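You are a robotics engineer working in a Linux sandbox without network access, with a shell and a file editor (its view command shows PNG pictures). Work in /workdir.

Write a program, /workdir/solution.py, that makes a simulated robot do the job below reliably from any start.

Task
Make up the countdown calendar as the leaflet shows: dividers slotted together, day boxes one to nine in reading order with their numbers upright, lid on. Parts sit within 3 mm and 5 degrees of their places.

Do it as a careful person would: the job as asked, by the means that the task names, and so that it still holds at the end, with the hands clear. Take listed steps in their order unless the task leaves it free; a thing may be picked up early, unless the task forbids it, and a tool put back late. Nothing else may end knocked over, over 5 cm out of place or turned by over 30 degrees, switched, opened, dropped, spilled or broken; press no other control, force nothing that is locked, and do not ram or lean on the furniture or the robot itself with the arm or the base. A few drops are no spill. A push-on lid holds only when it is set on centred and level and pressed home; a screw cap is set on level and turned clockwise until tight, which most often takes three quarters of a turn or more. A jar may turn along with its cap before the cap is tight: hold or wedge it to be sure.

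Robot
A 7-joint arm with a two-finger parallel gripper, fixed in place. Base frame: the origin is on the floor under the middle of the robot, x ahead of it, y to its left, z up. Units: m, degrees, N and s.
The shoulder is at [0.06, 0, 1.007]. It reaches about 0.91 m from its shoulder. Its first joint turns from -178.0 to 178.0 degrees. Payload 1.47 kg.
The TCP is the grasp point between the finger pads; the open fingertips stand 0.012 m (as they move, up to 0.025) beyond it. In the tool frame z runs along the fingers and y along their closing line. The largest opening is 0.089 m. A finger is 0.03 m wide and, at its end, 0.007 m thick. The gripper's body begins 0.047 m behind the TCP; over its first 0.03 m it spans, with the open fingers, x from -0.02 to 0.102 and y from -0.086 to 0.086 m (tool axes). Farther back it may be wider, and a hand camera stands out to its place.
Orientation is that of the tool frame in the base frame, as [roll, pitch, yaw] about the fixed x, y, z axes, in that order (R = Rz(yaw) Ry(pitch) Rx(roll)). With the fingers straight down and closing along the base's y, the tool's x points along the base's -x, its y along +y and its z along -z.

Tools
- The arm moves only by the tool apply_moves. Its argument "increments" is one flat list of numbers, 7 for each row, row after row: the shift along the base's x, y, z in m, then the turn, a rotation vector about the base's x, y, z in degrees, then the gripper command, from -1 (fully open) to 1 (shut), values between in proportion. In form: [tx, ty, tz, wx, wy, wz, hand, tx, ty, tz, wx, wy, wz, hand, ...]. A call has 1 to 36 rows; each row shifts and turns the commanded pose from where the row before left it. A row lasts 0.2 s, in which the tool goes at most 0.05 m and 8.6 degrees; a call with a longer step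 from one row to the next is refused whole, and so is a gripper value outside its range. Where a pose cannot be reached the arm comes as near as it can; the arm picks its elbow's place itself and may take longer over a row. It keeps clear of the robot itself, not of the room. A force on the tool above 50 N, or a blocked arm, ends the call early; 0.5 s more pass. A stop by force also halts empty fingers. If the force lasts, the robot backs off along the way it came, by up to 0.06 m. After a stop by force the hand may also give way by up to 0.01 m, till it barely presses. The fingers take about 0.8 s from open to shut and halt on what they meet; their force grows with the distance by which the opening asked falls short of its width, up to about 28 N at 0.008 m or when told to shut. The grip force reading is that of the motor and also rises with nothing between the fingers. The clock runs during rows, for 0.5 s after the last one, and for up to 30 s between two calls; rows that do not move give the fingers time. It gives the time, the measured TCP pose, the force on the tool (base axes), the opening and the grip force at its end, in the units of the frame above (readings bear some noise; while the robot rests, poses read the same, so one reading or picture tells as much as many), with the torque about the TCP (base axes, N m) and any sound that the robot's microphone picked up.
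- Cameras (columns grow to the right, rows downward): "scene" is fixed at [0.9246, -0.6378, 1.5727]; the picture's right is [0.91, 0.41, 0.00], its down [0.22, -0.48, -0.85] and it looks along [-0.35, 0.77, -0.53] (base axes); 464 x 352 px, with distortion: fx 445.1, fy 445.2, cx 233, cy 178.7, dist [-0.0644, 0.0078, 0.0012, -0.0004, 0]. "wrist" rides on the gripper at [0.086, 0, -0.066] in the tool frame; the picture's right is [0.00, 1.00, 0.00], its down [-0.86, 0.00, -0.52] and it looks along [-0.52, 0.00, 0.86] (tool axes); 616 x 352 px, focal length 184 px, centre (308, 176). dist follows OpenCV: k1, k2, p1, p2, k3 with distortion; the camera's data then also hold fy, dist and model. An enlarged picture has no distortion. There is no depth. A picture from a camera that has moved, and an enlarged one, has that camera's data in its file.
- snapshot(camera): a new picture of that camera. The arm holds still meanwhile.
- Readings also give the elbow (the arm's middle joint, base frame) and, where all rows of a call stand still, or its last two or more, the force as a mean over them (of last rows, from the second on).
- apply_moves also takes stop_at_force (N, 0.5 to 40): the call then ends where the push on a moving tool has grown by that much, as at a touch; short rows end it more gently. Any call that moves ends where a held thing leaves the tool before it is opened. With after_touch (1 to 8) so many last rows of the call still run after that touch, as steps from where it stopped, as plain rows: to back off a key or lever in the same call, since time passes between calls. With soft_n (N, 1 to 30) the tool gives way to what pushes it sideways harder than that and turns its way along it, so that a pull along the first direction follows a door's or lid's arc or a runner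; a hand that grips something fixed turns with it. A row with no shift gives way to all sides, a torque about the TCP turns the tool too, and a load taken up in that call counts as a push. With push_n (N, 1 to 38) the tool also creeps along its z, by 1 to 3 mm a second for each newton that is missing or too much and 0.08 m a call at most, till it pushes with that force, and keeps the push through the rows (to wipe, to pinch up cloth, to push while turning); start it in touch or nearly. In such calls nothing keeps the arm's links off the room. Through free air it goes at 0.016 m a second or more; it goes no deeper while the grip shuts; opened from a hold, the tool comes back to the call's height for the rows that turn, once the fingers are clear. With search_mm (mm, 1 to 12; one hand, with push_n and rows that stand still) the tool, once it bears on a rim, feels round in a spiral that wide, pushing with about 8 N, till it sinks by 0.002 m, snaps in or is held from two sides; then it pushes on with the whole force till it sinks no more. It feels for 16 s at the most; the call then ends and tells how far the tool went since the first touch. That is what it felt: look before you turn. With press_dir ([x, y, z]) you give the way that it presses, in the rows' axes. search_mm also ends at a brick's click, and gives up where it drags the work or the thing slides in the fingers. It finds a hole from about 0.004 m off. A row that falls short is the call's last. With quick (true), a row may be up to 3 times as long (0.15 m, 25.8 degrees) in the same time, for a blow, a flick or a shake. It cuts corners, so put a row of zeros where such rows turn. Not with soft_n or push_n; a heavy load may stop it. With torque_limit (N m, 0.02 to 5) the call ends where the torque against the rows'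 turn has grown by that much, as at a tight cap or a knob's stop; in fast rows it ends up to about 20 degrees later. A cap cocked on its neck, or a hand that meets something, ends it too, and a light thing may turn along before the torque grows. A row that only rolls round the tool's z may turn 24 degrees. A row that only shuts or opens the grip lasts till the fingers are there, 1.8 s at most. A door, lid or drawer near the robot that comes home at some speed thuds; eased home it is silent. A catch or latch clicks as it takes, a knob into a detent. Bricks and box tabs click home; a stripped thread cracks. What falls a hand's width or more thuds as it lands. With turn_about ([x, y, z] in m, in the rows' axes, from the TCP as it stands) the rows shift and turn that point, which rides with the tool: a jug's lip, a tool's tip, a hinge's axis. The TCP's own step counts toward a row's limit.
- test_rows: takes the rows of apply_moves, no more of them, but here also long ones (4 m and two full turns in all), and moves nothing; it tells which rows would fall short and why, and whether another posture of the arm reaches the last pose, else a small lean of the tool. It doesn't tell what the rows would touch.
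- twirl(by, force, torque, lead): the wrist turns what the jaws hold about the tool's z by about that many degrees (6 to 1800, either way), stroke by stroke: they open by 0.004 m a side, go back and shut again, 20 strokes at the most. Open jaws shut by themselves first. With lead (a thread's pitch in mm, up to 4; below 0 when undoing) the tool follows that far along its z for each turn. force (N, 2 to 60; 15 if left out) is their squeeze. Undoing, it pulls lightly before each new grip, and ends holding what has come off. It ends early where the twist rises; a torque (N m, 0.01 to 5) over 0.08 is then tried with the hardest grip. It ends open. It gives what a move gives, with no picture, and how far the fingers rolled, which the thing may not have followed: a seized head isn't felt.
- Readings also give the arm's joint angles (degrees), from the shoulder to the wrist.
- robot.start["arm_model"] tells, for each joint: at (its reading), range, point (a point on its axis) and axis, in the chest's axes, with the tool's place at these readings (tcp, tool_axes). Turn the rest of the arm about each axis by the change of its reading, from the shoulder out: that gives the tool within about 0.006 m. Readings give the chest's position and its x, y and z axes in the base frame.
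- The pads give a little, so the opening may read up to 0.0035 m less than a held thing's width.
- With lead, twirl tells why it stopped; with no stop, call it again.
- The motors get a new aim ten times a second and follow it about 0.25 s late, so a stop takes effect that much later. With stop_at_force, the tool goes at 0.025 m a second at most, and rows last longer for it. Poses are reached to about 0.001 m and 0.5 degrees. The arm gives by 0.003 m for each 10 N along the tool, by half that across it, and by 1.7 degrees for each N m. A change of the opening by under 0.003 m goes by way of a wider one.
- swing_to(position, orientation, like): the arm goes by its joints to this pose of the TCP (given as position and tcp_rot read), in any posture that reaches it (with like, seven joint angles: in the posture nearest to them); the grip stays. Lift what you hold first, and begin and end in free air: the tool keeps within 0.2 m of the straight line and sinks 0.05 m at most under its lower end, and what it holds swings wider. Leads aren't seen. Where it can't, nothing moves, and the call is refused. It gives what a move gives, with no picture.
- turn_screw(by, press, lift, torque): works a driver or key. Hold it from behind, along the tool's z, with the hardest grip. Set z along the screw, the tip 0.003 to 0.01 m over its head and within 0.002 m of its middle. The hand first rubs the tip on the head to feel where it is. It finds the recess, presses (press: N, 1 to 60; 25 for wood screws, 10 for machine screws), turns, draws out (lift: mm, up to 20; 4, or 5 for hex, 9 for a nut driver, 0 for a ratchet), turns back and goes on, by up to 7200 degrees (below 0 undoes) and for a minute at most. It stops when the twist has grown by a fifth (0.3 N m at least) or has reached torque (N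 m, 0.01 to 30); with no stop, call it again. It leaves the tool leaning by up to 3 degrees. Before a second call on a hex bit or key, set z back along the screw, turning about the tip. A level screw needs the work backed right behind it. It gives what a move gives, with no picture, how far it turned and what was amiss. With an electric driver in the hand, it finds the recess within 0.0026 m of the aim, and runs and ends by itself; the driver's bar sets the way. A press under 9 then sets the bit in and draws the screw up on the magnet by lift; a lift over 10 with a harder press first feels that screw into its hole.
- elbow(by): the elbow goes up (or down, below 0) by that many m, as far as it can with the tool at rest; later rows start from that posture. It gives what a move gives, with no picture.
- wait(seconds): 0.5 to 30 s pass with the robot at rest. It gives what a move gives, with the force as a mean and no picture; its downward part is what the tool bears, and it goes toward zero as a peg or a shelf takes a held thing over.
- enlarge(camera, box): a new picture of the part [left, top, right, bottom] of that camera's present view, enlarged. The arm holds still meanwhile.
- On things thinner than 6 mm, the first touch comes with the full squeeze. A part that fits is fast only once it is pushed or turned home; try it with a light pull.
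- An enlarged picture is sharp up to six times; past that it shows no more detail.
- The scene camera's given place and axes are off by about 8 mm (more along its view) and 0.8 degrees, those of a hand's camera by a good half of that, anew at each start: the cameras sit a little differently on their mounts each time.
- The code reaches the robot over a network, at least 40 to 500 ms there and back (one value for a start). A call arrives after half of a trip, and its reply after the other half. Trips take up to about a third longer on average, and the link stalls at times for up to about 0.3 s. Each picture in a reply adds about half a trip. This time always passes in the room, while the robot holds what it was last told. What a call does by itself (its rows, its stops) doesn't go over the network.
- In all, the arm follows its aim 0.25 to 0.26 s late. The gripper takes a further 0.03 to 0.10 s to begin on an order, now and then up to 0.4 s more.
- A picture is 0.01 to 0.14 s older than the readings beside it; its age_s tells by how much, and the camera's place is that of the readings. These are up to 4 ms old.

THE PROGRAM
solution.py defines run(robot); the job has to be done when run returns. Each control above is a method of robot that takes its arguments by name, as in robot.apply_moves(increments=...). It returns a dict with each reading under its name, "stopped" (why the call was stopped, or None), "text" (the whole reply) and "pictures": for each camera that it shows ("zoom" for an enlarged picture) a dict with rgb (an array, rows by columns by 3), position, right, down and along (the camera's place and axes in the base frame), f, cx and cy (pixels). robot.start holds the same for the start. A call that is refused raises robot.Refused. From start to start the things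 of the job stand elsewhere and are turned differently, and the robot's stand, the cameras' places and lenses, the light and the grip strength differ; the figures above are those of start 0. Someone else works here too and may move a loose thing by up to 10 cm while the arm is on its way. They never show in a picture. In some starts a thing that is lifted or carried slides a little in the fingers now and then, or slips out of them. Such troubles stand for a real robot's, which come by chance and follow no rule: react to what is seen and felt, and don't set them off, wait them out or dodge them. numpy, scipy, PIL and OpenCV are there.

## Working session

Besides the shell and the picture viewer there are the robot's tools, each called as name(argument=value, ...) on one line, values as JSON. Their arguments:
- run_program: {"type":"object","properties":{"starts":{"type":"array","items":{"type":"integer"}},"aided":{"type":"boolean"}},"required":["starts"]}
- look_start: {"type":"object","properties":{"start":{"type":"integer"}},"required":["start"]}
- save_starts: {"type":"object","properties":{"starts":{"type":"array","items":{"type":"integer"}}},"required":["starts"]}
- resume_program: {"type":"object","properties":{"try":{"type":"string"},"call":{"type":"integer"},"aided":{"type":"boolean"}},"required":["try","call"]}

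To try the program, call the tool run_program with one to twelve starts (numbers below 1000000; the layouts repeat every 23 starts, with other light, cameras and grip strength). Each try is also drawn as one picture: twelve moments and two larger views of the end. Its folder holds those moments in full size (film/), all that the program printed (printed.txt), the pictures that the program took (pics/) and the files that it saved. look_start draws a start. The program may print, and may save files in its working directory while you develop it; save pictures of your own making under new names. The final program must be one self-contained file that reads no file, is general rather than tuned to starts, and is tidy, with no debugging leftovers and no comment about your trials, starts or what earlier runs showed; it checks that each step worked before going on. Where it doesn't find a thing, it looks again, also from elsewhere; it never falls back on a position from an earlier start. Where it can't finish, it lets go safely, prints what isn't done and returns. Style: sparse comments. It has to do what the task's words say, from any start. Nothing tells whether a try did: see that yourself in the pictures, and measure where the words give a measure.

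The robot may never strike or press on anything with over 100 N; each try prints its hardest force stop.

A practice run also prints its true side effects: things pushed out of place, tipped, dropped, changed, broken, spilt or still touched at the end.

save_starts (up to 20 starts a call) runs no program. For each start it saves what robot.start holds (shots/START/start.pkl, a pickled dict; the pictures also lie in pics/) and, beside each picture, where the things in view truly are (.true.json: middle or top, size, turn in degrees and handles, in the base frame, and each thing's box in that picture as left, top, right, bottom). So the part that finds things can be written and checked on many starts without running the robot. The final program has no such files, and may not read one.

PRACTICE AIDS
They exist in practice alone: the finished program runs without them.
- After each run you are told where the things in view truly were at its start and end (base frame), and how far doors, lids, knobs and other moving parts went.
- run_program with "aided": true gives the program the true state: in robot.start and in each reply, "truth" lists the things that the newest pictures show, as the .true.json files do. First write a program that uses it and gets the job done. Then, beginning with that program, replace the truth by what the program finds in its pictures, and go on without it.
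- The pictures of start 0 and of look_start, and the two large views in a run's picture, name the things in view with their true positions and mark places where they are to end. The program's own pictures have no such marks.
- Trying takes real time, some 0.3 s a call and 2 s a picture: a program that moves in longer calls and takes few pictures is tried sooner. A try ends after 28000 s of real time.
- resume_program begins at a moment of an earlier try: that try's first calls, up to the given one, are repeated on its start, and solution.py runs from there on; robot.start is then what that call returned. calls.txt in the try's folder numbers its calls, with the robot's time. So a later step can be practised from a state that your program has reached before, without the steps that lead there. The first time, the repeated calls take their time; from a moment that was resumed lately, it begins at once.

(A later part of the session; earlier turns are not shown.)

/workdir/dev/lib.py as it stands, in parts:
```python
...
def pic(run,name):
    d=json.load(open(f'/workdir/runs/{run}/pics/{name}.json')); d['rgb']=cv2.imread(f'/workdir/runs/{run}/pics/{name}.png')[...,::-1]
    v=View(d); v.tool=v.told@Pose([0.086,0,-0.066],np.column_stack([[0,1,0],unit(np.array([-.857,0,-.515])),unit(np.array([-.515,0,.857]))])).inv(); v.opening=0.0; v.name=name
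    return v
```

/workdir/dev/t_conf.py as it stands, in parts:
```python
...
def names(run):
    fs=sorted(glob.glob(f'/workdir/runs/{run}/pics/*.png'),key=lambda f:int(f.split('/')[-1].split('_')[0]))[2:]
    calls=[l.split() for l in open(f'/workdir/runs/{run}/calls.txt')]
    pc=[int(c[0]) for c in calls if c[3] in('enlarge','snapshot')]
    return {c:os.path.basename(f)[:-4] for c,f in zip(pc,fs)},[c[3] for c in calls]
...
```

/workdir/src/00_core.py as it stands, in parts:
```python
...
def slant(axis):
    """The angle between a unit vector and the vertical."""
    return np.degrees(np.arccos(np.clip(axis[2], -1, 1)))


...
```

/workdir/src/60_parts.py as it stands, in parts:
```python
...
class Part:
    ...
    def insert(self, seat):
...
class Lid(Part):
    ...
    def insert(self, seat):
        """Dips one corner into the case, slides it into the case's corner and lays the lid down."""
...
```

run_program(starts=[126,135,136,137,138,139,140,141,142,143,144,145])

```text
start 126: the program ran to its end; ended at 840 s after 551 calls; force stops 0; side effects: none; picture: runs/057_start126/film.png
truly, at the start (base frame, m): calendar case middle [0.332, 0.397, 0.779], turned 126.0 degrees; divider middle [0.258, 0.587, 0.771], turned -44.0 degrees; divider middle [0.314, 0.644, 0.771], turned -44.0 degrees; divider middle [0.23, 0.558, 0.771], turned -44.0 degrees; divider middle [0.286, 0.616, 0.771], turned -44.0 degrees; day box middle [0.403, 0.148, 0.769], turned 4.0 degrees; day box middle [0.171, 0.684, 0.77], turned 49.0 degrees; day box middle [0.453, 0.54, 0.77], turned 146.0 degrees; day box middle [0.502, 0.333, 0.77], turned 37.0 degrees; day box middle [0.499, 0.117, 0.77], turned -131.0 degrees; day box middle [0.584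, 0.403, 0.77], turned 71.0 degrees; day box middle [0.077, 0.508, 0.77], turned 69.0 degrees; day box middle [0.594, 0.096, 0.77], turned 174.0 degrees; day box middle [0.124, 0.77, 0.762], turned -75.0 degrees; calendar lid middle [0.713, 0.218, 0.76], turned -83.0 degrees
truly, at the end (base frame, m): calendar case middle [0.331, 0.396, 0.779], turned 126.0 degrees; divider middle [0.311, 0.382, 0.773], turned -54.0 degrees; divider middle [0.352, 0.411, 0.773], turned -54.0 degrees; divider middle [0.346, 0.376, 0.773], turned -144.0 degrees; divider middle [0.317, 0.417, 0.773], turned -144.0 degrees; day box middle [0.32, 0.327, 0.778], turned 126.0 degrees; day box middle [0.291, 0.366, 0.778], turned 126.0 degrees; day box middle [0.262, 0.407, 0.778], turned 126.0 degrees; day box middle [0.361, 0.356, 0.778], turned 126.0 degrees; day box middle [0.331, 0.396, 0.778], turned 126.0 degrees; day box middle [0.302, 0.438, 0.778], turned 126.0 degrees; day box middle [0.401, 0.385, 0.778], turned 125.0 degrees; day box middle [0.372, 0.427, 0.778], turned 126.0 degrees; day box middle [0.342, 0.466, 0.778], turned 126.0 degrees; calendar lid middle [0.332, 0.396, 0.816], turned -54.0 degrees; project board middle [0.38, 0.404, 0.744], turned -44.0 degrees
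day box 4 is no longer where it was seen
The calendar is made up.

start 135: the program ran to its end; ended at 1121 s after 613 calls; force stops 0; side effects: none; picture: runs/057_start135/film.png
truly, at the start (base frame, m): calendar case middle [0.445, 0.492, 0.779], turned -53.0 degrees; divider middle [0.258, 0.59, 0.771], turned -45.0 degrees; divider middle [0.315, 0.647, 0.771], turned -45.0 degrees; divider middle [0.23, 0.562, 0.771], turned -45.0 degrees; divider middle [0.286, 0.619, 0.771], turned -45.0 degrees; day box middle [0.538, 0.248, 0.77], turned 168.0 degrees; day box middle [0.071, 0.506, 0.77], turned -78.0 degrees; day box middle [0.243, 0.328, 0.77], turned -20.0 degrees; day box middle [0.016, 0.612, 0.768], turned -158.0 degrees; day box middle [0.317, 0.259, 0.77], turned 130.0 degrees; day box middle [0.631, 0.145, 0.77], turned -137.0 degrees; day box middle [0.072, 0.679, 0.767], turned -55.0 degrees; day box middle [0.467, 0.317, 0.77], turned -28.0 degrees; day box middle [0.176, 0.687, 0.77], turned -18.0 degrees; calendar lid middle [0.714, 0.308, 0.76], turned 43.0 degrees; project board middle [0.378, 0.407, 0.744], turned -45.0 degrees
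truly, at the end (base frame, m): calendar case middle [0.448, 0.493, 0.779], turned -54.0 degrees; divider middle [0.469, 0.508, 0.773], turned -54.0 degrees; divider middle [0.427, 0.479, 0.773], turned -54.0 degrees; divider middle [0.433, 0.513, 0.773], turned -144.0 degrees; divider middle [0.463, 0.473, 0.773], turned -144.0 degrees; day box middle [0.459, 0.562, 0.778], turned -54.0 degrees; day box middle [0.488, 0.524, 0.778], turned -53.0 degrees; day box middle [0.519, 0.482, 0.778], turned -54.0 degrees; day box middle [0.418, 0.533, 0.778], turned -54.0 degrees; day box middle [0.448, 0.492, 0.778], turned -55.0 degrees; day box middle [0.478, 0.452, 0.778], turned -54.0 degrees; day box middle [0.379, 0.504, 0.778], turned -54.0 degrees; day box middle [0.407, 0.463, 0.778], turned -54.0 degrees; day box middle [0.439, 0.422, 0.778], turned -54.0 degrees; calendar lid middle [0.448, 0.492, 0.816], turned 126.0 degrees; project board middle [0.378, 0.407, 0.744], turned -45.0 degrees
a brown divider slipped out of the fingers
The calendar is made up.

start 136: the program ran to its end; ended at 1018 s after 692 calls; force stops 0; side effects: none; picture: runs/057_start136/film.png
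truly, at the start (base frame, m): calendar case middle [0.564, 0.115, 0.779], turned 7.0 degrees; divider middle [0.55, 0.335, 0.771], turned -90.0 degrees; divider middle [0.63, 0.335, 0.771], turned -90.0 degrees; divider middle [0.51, 0.335, 0.771], turned -90.0 degrees; divider middle [0.59, 0.335, 0.771], turned -90.0 degrees; day box middle [0.478, -0.026, 0.77], turned 87.0 degrees; day box middle [0.488, 0.527, 0.768], turned -55.0 degrees; day box middle [0.375, 0.133, 0.77], turned -140.0 degrees; day box middle [0.596, 0.528, 0.768], turned 29.0 degrees; day box middle [0.362, -0.255, 0.77], turned -29.0 degrees; day box middle [0.452, -0.124, 0.77], turned -51.0 degrees; day box middle [0.452, 0.269, 0.77], turned 88.0 degrees; day box middle [0.351, 0.036, 0.77], turned -53.0 degrees; day box middle [0.383, 0.495, 0.77], turned 15.0 degrees; calendar lid middle [0.6, -0.193, 0.76], turned 158.0 degrees; card stand middle [0.57, 0.335, 0.758], turned -90.0 degrees
truly, at the end (base frame, m): calendar case middle [0.565, 0.115, 0.779], turned 7.0 degrees; divider middle [0.562, 0.141, 0.773], turned -173.0 degrees; divider middle [0.568, 0.091, 0.773], turned -173.0 degrees; divider middle [0.54, 0.112, 0.773], turned -83.0 degrees; divider middle [0.59, 0.119, 0.773], turned -83.0 degrees; day box middle [0.508, 0.16, 0.778], turned 7.0 degrees; day box middle [0.559, 0.165, 0.778], turned 7.0 degrees; day box middle [0.609, 0.172, 0.778], turned 7.0 degrees; day box middle [0.515, 0.109, 0.778], turned 7.0 degrees; day box middle [0.565, 0.115, 0.778], turned 7.0 degrees; day box middle [0.616, 0.122, 0.778], turned 7.0 degrees; day box middle [0.521, 0.06, 0.778], turned 7.0 degrees; day box middle [0.572, 0.065, 0.778], turned 7.0 degrees; day box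 middle [0.621, 0.072, 0.778], turned 7.0 degrees; calendar lid middle [0.566, 0.115, 0.816], turned -173.0 degrees; project board middle [0.505, 0.12, 0.744], turned -90.0 degrees
day box 4 has to be grasped anew
day box 6 is no longer where it was seen
the lid has to be grasped anew
The calendar is made up.

start 137: the program ran to its end; ended at 863 s after 579 calls; force stops 0; side effects: none; picture: runs/057_start137/film.png
truly, at the start (base frame, m): calendar case middle [0.439, 0.402, 0.779], turned -44.0 degrees; divider middle [0.302, 0.569, 0.771], turned -44.0 degrees; divider middle [0.357, 0.627, 0.771], turned -44.0 degrees; divider middle [0.274, 0.54, 0.771], turned -44.0 degrees; divider middle [0.33, 0.598, 0.771], turned -44.0 degrees; day box middle [0.319, 0.336, 0.77], turned -11.0 degrees; day box middle [0.264, 0.729, 0.77], turned 82.0 degrees; day box middle [0.507, 0.161, 0.77], turned 119.0 degrees; day box middle [0.176, 0.391, 0.769], turned 157.0 degrees; day box middle [0.361, 0.208, 0.768], turned 160.0 degrees; day box middle [0.468, 0.554, 0.77], turned -124.0 degrees; day box middle [0.141, 0.691, 0.766], turned 141.0 degrees; day box middle [0.594, 0.073, 0.77], turned 122.0 degrees; day box middle [0.199, 0.657, 0.77], turned 137.0 degrees; calendar lid middle [0.759, 0.217, 0.76], turned -170.0 degrees; project board middle [0.425, 0.387, 0.744], turned -44.0 degrees
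truly, at the end (base frame, m): calendar case middle [0.44, 0.402, 0.779], turned -44.0 degrees; divider middle [0.457, 0.42, 0.773], turned -44.0 degrees; divider middle [0.422, 0.384, 0.773], turned -44.0 degrees; divider middle [0.422, 0.42, 0.773], turned -134.0 degrees; divider middle [0.458, 0.385, 0.773], turned -134.0 degrees; day box middle [0.438, 0.473, 0.778], turned -44.0 degrees; day box middle [0.475, 0.438, 0.778], turned -44.0 degrees; day box middle [0.509, 0.404, 0.778], turned -44.0 degrees; day box middle [0.403, 0.437, 0.778], turned -44.0 degrees; day box middle [0.439, 0.402, 0.778], turned -43.0 degrees; day box middle [0.476, 0.367, 0.778], turned -44.0 degrees; day box middle [0.369, 0.401, 0.778], turned -44.0 degrees; day box middle [0.404, 0.366, 0.778], turned -44.0 degrees; day box middle [0.441, 0.332, 0.778], turned -44.0 degrees; calendar lid middle [0.44, 0.403, 0.816], turned -134.0 degrees; project board middle [0.425, 0.387, 0.744], turned -44.0 degrees
The calendar is made up.

start 138: the program ran to its end; ended at 1066 s after 632 calls; force stops 0; side effects: none; picture: runs/057_start138/film.png
truly, at the start (base frame, m): calendar case middle [0.428, 0.456, 0.779], turned -45.0 degrees; divider middle [0.293, 0.626, 0.771], turned -45.0 degrees; divider middle [0.35, 0.682, 0.771], turned -45.0 degrees; divider middle [0.265, 0.598, 0.771], turned -45.0 degrees; divider middle [0.322, 0.654, 0.771], turned -45.0 degrees; day box middle [0.463, 0.156, 0.769], turned 33.0 degrees; day box middle [0.067, 0.663, 0.768], turned 44.0 degrees; day box middle [0.518, 0.561, 0.77], turned 169.0 degrees; day box middle [0.149, 0.586, 0.77], turned 54.0 degrees; day box middle [0.587, 0.12, 0.77], turned 59.0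 degrees; day box middle [0.35, 0.267, 0.769], turned -87.0 degrees; day box middle [0.158, 0.687, 0.77], turned 135.0 degrees; day box middle [0.581, 0.428, 0.77], turned 120.0 degrees; day box middle [0.233, 0.763, 0.77], turned 132.0 degrees; calendar lid middle [0.742, 0.294, 0.76], turned 80.0 degrees
truly, at the end (base frame, m): calendar case middle [0.428, 0.455, 0.779], turned -45.0 degrees; divider middle [0.446, 0.473, 0.773], turned -45.0 degrees; divider middle [0.41, 0.437, 0.773], turned -45.0 degrees; divider middle [0.41, 0.473, 0.773], turned -135.0 degrees; divider middle [0.446, 0.437, 0.773], turned -135.0 degrees; day box middle [0.429, 0.524, 0.778], turned -45.0 degrees; day box middle [0.463, 0.49, 0.778], turned -45.0 degrees; day box middle [0.499, 0.455, 0.778], turned -45.0 degrees; day box middle [0.392, 0.491, 0.778], turned -46.0 degrees; day box middle [0.429, 0.455, 0.778], turned -45.0 degrees; day box middle [0.464, 0.419, 0.778], turned -45.0 degrees; day box middle [0.359, 0.455, 0.778], turned -45.0 degrees; day box middle [0.392, 0.42, 0.778], turned -45.0 degrees; day box middle [0.428, 0.384, 0.778], turned -44.0 degrees; calendar lid middle [0.429, 0.455, 0.816], turned 135.0 degrees; project board middle [0.414, 0.442, 0.744], turned -45.0 degrees
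The calendar is made up.

start 139: the program ran to its end; ended at 1377 s after 894 calls; force stops 0; side effects: none; picture: runs/057_start139/film.png
truly, at the start (base frame, m): calendar case middle [0.392, 0.491, 0.779], turned -45.0 degrees; divider middle [0.258, 0.661, 0.771], turned -45.0 degrees; divider middle [0.315, 0.718, 0.771], turned -45.0 degrees; divider middle [0.23, 0.633, 0.771], turned -45.0 degrees; divider middle [0.286, 0.689, 0.771], turned -45.0 degrees; day box middle [0.508, 0.146, 0.77], turned -52.0 degrees; day box middle [0.026, 0.708, 0.767], turned 151.0 degrees; day box middle [0.597, 0.119, 0.767], turned 146.0 degrees; day box middle [0.16, 0.454, 0.769], turned 0.0 degrees; day box middle [0.679, 0.209, 0.768], turned -115.0 degrees; day box middle [0.291, 0.396, 0.77], turned -4.0 degrees; day box middle [0.088, 0.569, 0.77], turned 30.0 degrees; day box middle [0.372, 0.284, 0.77], turned -130.0 degrees; day box middle [0.204, 0.792, 0.77], turned 177.0 degrees; calendar lid middle [0.632, 0.365, 0.76], turned -46.0 degrees
truly, at the end (base frame, m): calendar case middle [0.48, 0.455, 0.779], turned -60.0 degrees; divider middle [0.502, 0.467, 0.773], turned -60.0 degrees; divider middle [0.458, 0.442, 0.773], turned 120.0 degrees; divider middle [0.467, 0.477, 0.773], turned -150.0 degrees; divider middle [0.493, 0.433, 0.773], turned -150.0 degrees; day box middle [0.498, 0.524, 0.778], turned -60.0 degrees; day box middle [0.523, 0.48, 0.778], turned -60.0 degrees; day box middle [0.549, 0.437, 0.778], turned -59.0 degrees; day box middle [0.454, 0.498, 0.778], turned -60.0 degrees; day box middle [0.48, 0.455, 0.778], turned -60.0 degrees; day box middle [0.504, 0.411, 0.778], turned -60.0 degrees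; day box middle [0.412, 0.473, 0.778], turned -60.0 degrees; day box middle [0.436, 0.429, 0.778], turned -60.0 degrees; day box middle [0.462, 0.385, 0.778], turned -60.0 degrees; calendar lid middle [0.481, 0.454, 0.816], turned 30.0 degrees; project board middle [0.379, 0.477, 0.744], turned -45.0 degrees
a brown divider slipped out of the fingers
a brown divider has to be grasped anew
a brown divider has to be grasped anew
day box 2 has to be grasped anew
day box 9 has to be grasped anew
The calendar is made up.

start 140: the program ran to its end; ended at 1067 s after 639 calls; force stops 0; side effects: none; picture: runs/057_start140/film.png
truly, at the start (base frame, m): calendar case middle [0.392, 0.421, 0.779], turned -45.0 degrees; divider middle [0.258, 0.59, 0.771], turned -45.0 degrees; divider middle [0.315, 0.647, 0.771], turned -45.0 degrees; divider middle [0.23, 0.562, 0.771], turned -45.0 degrees; divider middle [0.286, 0.619, 0.771], turned -45.0 degrees; day box middle [0.409, 0.185, 0.77], turned -164.0 degrees; day box middle [0.226, 0.346, 0.77], turned 51.0 degrees; day box middle [0.523, 0.338, 0.77], turned -5.0 degrees; day box middle [0.246, 0.444, 0.77], turned -48.0 degrees; day box middle [0.575, 0.429, 0.77], turned 174.0 degrees; day box middle [0.469, 0.518, 0.77], turned 37.0 degrees; day box middle [0.119, 0.529, 0.77], turned 161.0 degrees; day box middle [0.474, 0.067, 0.768], turned -60.0 degrees; day box middle [0.307, 0.755, 0.762], turned 47.0 degrees; calendar lid middle [0.659, 0.256, 0.76], turned 0.0 degrees; project board middle [0.378, 0.407, 0.744], turned -45.0 degrees
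truly, at the end (base frame, m): calendar case middle [0.396, 0.423, 0.779], turned -45.0 degrees; divider middle [0.413, 0.441, 0.773], turned -45.0 degrees; divider middle [0.378, 0.405, 0.773], turned -45.0 degrees; divider middle [0.378, 0.441, 0.773], turned -135.0 degrees; divider middle [0.413, 0.405, 0.773], turned -135.0 degrees; day box middle [0.397, 0.493, 0.778], turned -45.0 degrees; day box middle [0.432, 0.458, 0.778], turned -45.0 degrees; day box middle [0.468, 0.423, 0.778], turned -45.0 degrees; day box middle [0.36, 0.458, 0.778], turned -45.0 degrees; day box middle [0.395, 0.423, 0.778], turned -45.0 degrees; day box middle [0.432, 0.386, 0.778], turned -45.0 degrees; day box middle [0.326, 0.422, 0.778], turned -45.0 degrees; day box middle [0.36, 0.386, 0.778], turned -45.0 degrees; day box middle [0.396, 0.351, 0.778], turned -45.0 degrees; calendar lid middle [0.397, 0.423, 0.816], turned 45.0 degrees; project board middle [0.379, 0.407, 0.744], turned -45.0 degrees
The calendar is made up.

start 141: the program ran to its end; ended at 1040 s after 578 calls; force stops 0; side effects: none; picture: runs/057_start141/film.png
truly, at the start (base frame, m): calendar case middle [0.286, 0.456, 0.779], turned -45.0 degrees; divider middle [0.152, 0.626, 0.771], turned -45.0 degrees; divider middle [0.209, 0.682, 0.771], turned -45.0 degrees; divider middle [0.124, 0.598, 0.771], turned -45.0 degrees; divider middle [0.18, 0.654, 0.771], turned -45.0 degrees; day box middle [0.185, 0.323, 0.77], turned -161.0 degrees; day box middle [0.142, 0.788, 0.77], turned 105.0 degrees; day box middle [0.54, 0.389, 0.77], turned 160.0 degrees; day box middle [0.054, 0.526, 0.77], turned 82.0 degrees; day box middle [0.307, 0.256, 0.77], turned 148.0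 degrees; day box middle [0.446, 0.293, 0.77], turned -129.0 degrees; day box middle [-0.049, 0.606, 0.77], turned 168.0 degrees; day box middle [0.378, 0.581, 0.768], turned 101.0 degrees; day box middle [0.007, 0.771, 0.767], turned -85.0 degrees; calendar lid middle [0.505, 0.117, 0.76], turned 6.0 degrees; project board middle [0.272, 0.442, 0.744], turned -45.0 degrees
truly, at the end (base frame, m): calendar case middle [0.287, 0.457, 0.779], turned -45.0 degrees; divider middle [0.305, 0.475, 0.773], turned -45.0 degrees; divider middle [0.269, 0.44, 0.773], turned -45.0 degrees; divider middle [0.269, 0.476, 0.773], turned -135.0 degrees; divider middle [0.305, 0.44, 0.773], turned -135.0 degrees; day box middle [0.286, 0.528, 0.778], turned -45.0 degrees; day box middle [0.323, 0.493, 0.778], turned -45.0 degrees; day box middle [0.357, 0.457, 0.778], turned -45.0 degrees; day box middle [0.251, 0.493, 0.778], turned -45.0 degrees; day box middle [0.286, 0.456, 0.778], turned -45.0 degrees; day box middle [0.322, 0.422, 0.778], turned -44.0 degrees; day box middle [0.216, 0.458, 0.778], turned -45.0 degrees; day box middle [0.251, 0.422, 0.778], turned -45.0 degrees; day box middle [0.288, 0.387, 0.778], turned -45.0 degrees; calendar lid middle [0.288, 0.457, 0.816], turned 45.0 degrees; project board middle [0.272, 0.442, 0.744], turned -45.0 degrees
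The calendar is made up.

start 142: the program ran to its end; ended at 1272 s after 810 calls; force stops 0; side effects: none; picture: runs/057_start142/film.png
truly, at the start (base frame, m): calendar case middle [0.525, 0.07, 0.779], turned -90.0 degrees; divider middle [0.55, 0.285, 0.771], turned -90.0 degrees; divider middle [0.63, 0.285, 0.771], turned -90.0 degrees; divider middle [0.51, 0.285, 0.771], turned -90.0 degrees; divider middle [0.59, 0.285, 0.771], turned -90.0 degrees; day box middle [0.332, -0.241, 0.768], turned 52.0 degrees; day box middle [0.339, 0.439, 0.77], turned -37.0 degrees; day box middle [0.679, -0.002, 0.768], turned -159.0 degrees; day box middle [0.387, -0.099, 0.77], turned 65.0 degrees; day box middle [0.328, 0.038, 0.768], turned 14.0 degrees; day box middle [0.648, -0.127, 0.77], turned 70.0 degrees; day box middle [0.372, 0.279, 0.77], turned -12.0 degrees; day box middle [0.426, -0.274, 0.77], turned -8.0 degrees; day box middle [0.449, 0.445, 0.77], turned 91.0 degrees; calendar lid middle [0.568, -0.271, 0.76], turned -26.0 degrees; project board middle [0.505, 0.07, 0.744], turned -90.0 degrees
truly, at the end (base frame, m): calendar case middle [0.527, 0.07, 0.779], turned -90.0 degrees; divider middle [0.527, 0.095, 0.773], turned 180.0 degrees; day box middle [0.578, 0.12, 0.778], turned -90.0 degrees; day box middle [0.528, 0.12, 0.778], turned -90.0 degrees; day box middle [0.178, 0.035, 0.069], turned 136.0 degrees; day box middle [0.478, 0.121, 0.778], turned -90.0 degrees; day box middle [0.476, 0.07, 0.778], turned -90.0 degrees; day box middle [0.476, 0.02, 0.778], turned -90.0 degrees; calendar lid middle [0.568, -0.271, 0.76], turned -26.0 degrees; project board middle [0.505, 0.07, 0.744], turned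 -90.0 degrees; card stand middle [0.571, 0.285, 0.758], turned -90.0 degrees
day box 4 slipped out of the fingers
day box 5 slipped out of the fingers
day box 5 was not found
day box 5 was not found
day box 5 was not found
day box 5 was not found
day box 5 was not found
day box 5 was not found
day box 5 was not found
day box 5 was not found
day box 5 was not found
day box 5 was not found
day box 5 was not found
day box 5 was not found
day box 5 was not found
day box 5 was not found
day box 5 was not found
Not done: day box 5, the lid.

start 143: the program ran to its end; ended at 1049 s after 593 calls; force stops 0; side effects: none; picture: runs/057_start143/film.png
truly, at the start (base frame, m): calendar case middle [0.463, 0.279, 0.779], turned -45.0 degrees; divider middle [0.329, 0.449, 0.771], turned -45.0 degrees; divider middle [0.385, 0.506, 0.771], turned -45.0 degrees; divider middle [0.301, 0.421, 0.771], turned -45.0 degrees; divider middle [0.357, 0.477, 0.771], turned -45.0 degrees; day box middle [0.542, -0.011, 0.77], turned -28.0 degrees; day box middle [0.423, 0.641, 0.762], turned 46.0 degrees; day box middle [0.613, 0.23, 0.77], turned 21.0 degrees; day box middle [0.086, 0.464, 0.769], turned -18.0 degrees; day box middle [0.626, -0.086, 0.77], turned -14.0 degrees; day box middle [0.489, 0.097, 0.77], turned 160.0 degrees; day box middle [0.33, 0.213, 0.77], turned -67.0 degrees; day box middle [0.376, 0.133, 0.77], turned -121.0 degrees; day box middle [0.204, 0.335, 0.77], turned 70.0 degrees; calendar lid middle [0.742, 0.139, 0.76], turned 34.0 degrees; card stand middle [0.343, 0.463, 0.758], turned -45.0 degrees
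truly, at the end (base frame, m): calendar case middle [0.463, 0.28, 0.779], turned -45.0 degrees; divider middle [0.481, 0.297, 0.773], turned 135.0 degrees; divider middle [0.446, 0.262, 0.773], turned 135.0 degrees; divider middle [0.445, 0.297, 0.773], turned -135.0 degrees; divider middle [0.481, 0.262, 0.773], turned -135.0 degrees; day box middle [0.463, 0.349, 0.778], turned -45.0 degrees; day box middle [0.498, 0.316, 0.778], turned -45.0 degrees; day box middle [0.534, 0.279, 0.778], turned -45.0 degrees; day box middle [0.427, 0.316, 0.778], turned -45.0 degrees; day box middle [0.464, 0.279, 0.778], turned -45.0 degrees; day box middle [0.499, 0.244, 0.778], turned -45.0 degrees; day box middle [0.392, 0.279, 0.778], turned -45.0 degrees; day box middle [0.427, 0.245, 0.778], turned -45.0 degrees; day box middle [0.463, 0.209, 0.778], turned -45.0 degrees; calendar lid middle [0.463, 0.279, 0.816], turned 45.0 degrees; project board middle [0.449, 0.265, 0.744], turned -45.0 degrees
The calendar is made up.

start 144: the program ran to its end; ended at 983 s after 581 calls; force stops 0; side effects: none; picture: runs/057_start144/film.png
truly, at the start (base frame, m): calendar case middle [0.354, 0.295, 0.779], turned -44.0 degrees; divider middle [0.258, 0.59, 0.771], turned -45.0 degrees; divider middle [0.315, 0.647, 0.771], turned -45.0 degrees; divider middle [0.23, 0.562, 0.771], turned -45.0 degrees; divider middle [0.286, 0.619, 0.771], turned -45.0 degrees; day box middle [0.007, 0.534, 0.768], turned 126.0 degrees; day box middle [0.624, 0.334, 0.77], turned -69.0 degrees; day box middle [0.569, 0.093, 0.77], turned -149.0 degrees; day box middle [0.512, 0.521, 0.768], turned 88.0 degrees; day box middle [0.101, 0.559, 0.77], turned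 -48.0 degrees; day box middle [0.521, 0.36, 0.77], turned -166.0 degrees; day box middle [0.141, 0.699, 0.77], turned 126.0 degrees; calendar lid middle [0.706, 0.185, 0.76], turned 1.0 degrees; project board middle [0.378, 0.407, 0.744], turned -45.0 degrees
truly, at the end (base frame, m): calendar case middle [0.356, 0.295, 0.779], turned -44.0 degrees; divider middle [0.373, 0.312, 0.773], turned 136.0 degrees; divider middle [0.338, 0.277, 0.773], turned 135.0 degrees; divider middle [0.338, 0.312, 0.773], turned -134.0 degrees; divider middle [0.373, 0.277, 0.773], turned -134.0 degrees; day box middle [0.354, 0.366, 0.778], turned -45.0 degrees; day box middle [0.39, 0.331, 0.778], turned -44.0 degrees; day box middle [0.426, 0.296, 0.778], turned -44.0 degrees; day box middle [0.318, 0.33, 0.778], turned -45.0 degrees; day box middle [0.356, 0.295, 0.778], turned -44.0 degrees; day box middle [0.392, 0.259, 0.778], turned -44.0 degrees; day box middle [0.286, 0.294, 0.778], turned -45.0 degrees; day box middle [0.321, 0.26, 0.778], turned -44.0 degrees; day box middle [0.357, 0.224, 0.778], turned -44.0 degrees; calendar lid middle [0.356, 0.294, 0.816], turned -44.0 degrees; project board middle [0.378, 0.406, 0.744], turned -45.0 degrees
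day box 1 is no longer where it was seen
The calendar is made up.

start 145: the program ran to its end; ended at 839 s after 556 calls; force stops 0; side effects: none; picture: runs/057_start145/film.png
truly, at the start (base frame, m): calendar case middle [0.397, 0.415, 0.779], turned -46.0 degrees; divider middle [0.267, 0.588, 0.771], turned -46.0 degrees; divider middle [0.325, 0.643, 0.771], turned -46.0 degrees; divider middle [0.238, 0.561, 0.771], turned -46.0 degrees; divider middle [0.296, 0.616, 0.771], turned -46.0 degrees; day box middle [0.413, 0.159, 0.77], turned -40.0 degrees; day box middle [0.223, 0.439, 0.77], turned 75.0 degrees; day box middle [0.476, 0.292, 0.77], turned 170.0 degrees; day box middle [0.488, 0.505, 0.77], turned 76.0 degrees; day box middle [0.496, 0.082, 0.77], turned 67.0 degrees; day box middle [0.566, 0.452, 0.769], turned 176.0 degrees; day box middle [0.366, 0.248, 0.77], turned 176.0 degrees; day box middle [0.241, 0.34, 0.77], turned -110.0 degrees; day box middle [0.036, 0.583, 0.77], turned -164.0 degrees; calendar lid middle [0.642, 0.205, 0.76], turned 19.0 degrees; project board middle [0.383, 0.401, 0.744], turned -46.0 degrees
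truly, at the end (base frame, m): calendar case middle [0.399, 0.416, 0.779], turned -46.0 degrees; divider middle [0.417, 0.433, 0.773], turned -46.0 degrees; divider middle [0.381, 0.399, 0.773], turned -46.0 degrees; divider middle [0.382, 0.434, 0.773], turned -136.0 degrees; divider middle [0.416, 0.398, 0.773], turned -136.0 degrees; day box middle [0.401, 0.487, 0.778], turned -47.0 degrees; day box middle [0.436, 0.451, 0.778], turned -46.0 degrees; day box middle [0.469, 0.415, 0.778], turned -46.0 degrees; day box middle [0.364, 0.453, 0.778], turned -46.0 degrees; day box middle [0.4, 0.415, 0.778], turned -47.0 degrees; day box middle [0.435, 0.38, 0.778], turned -46.0 degrees; day box middle [0.329, 0.418, 0.778], turned -47.0 degrees; day box middle [0.363, 0.382, 0.778], turned -45.0 degrees; day box middle [0.396, 0.346, 0.778], turned -46.0 degrees; calendar lid middle [0.4, 0.416, 0.816], turned 44.0 degrees; project board middle [0.383, 0.401, 0.744], turned -46.0 degrees
The calendar is made up.
```

```bash
cd /workdir && python3 - <<'E'
import sys; sys.path.insert(0,'/workdir/dev')
from t_conf import *
run='057_start142'
N,calls=names(run)
for k,n in list(N.items())[30:70]:
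    v=pic(run,n); print(k,n,v.tool.p.round(3)*1000, round(slant(-v.tool.R[:,2])),round(v.tool.yaw))
E
```

```text
238 276_zoom [577.  72. 881.] 0 -85
258 297_zoom [576.  71. 863.] 1 166
260 300_zoom [628.  -3. 874.] 0 139
264 304_zoom [685.  -4. 845.] 4 -138
275 316_wrist [576.  17. 883.] 10 93
276 317_zoom [576.  17. 883.] 10 93
292 334_zoom [579.  16. 862.] 8 94
294 336_zoom [409. -54. 874.] 0 33
298 340_zoom [384. -97. 847.] 0 -121
313 356_zoom [ 349. -129.  876.] 0 -117
315 358_zoom [407. -81. 882.] 12 -47
317 360_zoom [364. -85. 864.] 0 -125
319 362_zoom [ 371. -116.  865.] 0 -94
324 368_zoom [383. -96. 849.] 0 25
336 380_wrist [527. 121. 882.] 1 -175
337 381_zoom [527. 121. 882.] 1 -174
366 412_zoom [528. 120. 862.] 1 124
368 414_zoom [328.  91. 876.] 0 118
372 418_zoom [322.  42. 848.] 9 -133
384 431_zoom [316. -16. 876.] 0 72
386 433_wrist [ 479. -266.  998.] 25 180
388 435_wrist [478.  15. 998.] 25 180
390 437_wrist [480. 292. 997.] 25 179
392 439_zoom [322. 313. 877.] 0 88
394 441_zoom [356. 293. 876.] 0 84
396 443_zoom [ 496. -208.  877.] 0 21
398 445_zoom [ 413. -222.  874.] 0 -106
400 447_zoom [575.  72. 875.] 0 42
402 449_zoom [311.  85. 876.] 0 -91
405 453_wrist [ 449. -145.  998.] 25 -180
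407 455_wrist [449. 131. 998.] 25 180
409 457_wrist [449. 413. 999.] 25 -179
411 459_zoom [555. 105. 876.] 0 37
413 461_zoom [592. 215. 877.] 0 111
415 463_zoom [342. 421. 877.] 0 90
417 465_zoom [587. 296. 876.] 0 -14
419 467_zoom [ 619. -228.  875.] 0 43
422 470_zoom [312.  85. 878.] 0 -73
424 472_wrist [518. 354. 999.] 25 180
426 475_wrist [ 518.   74. 1002.] 25 -179
```

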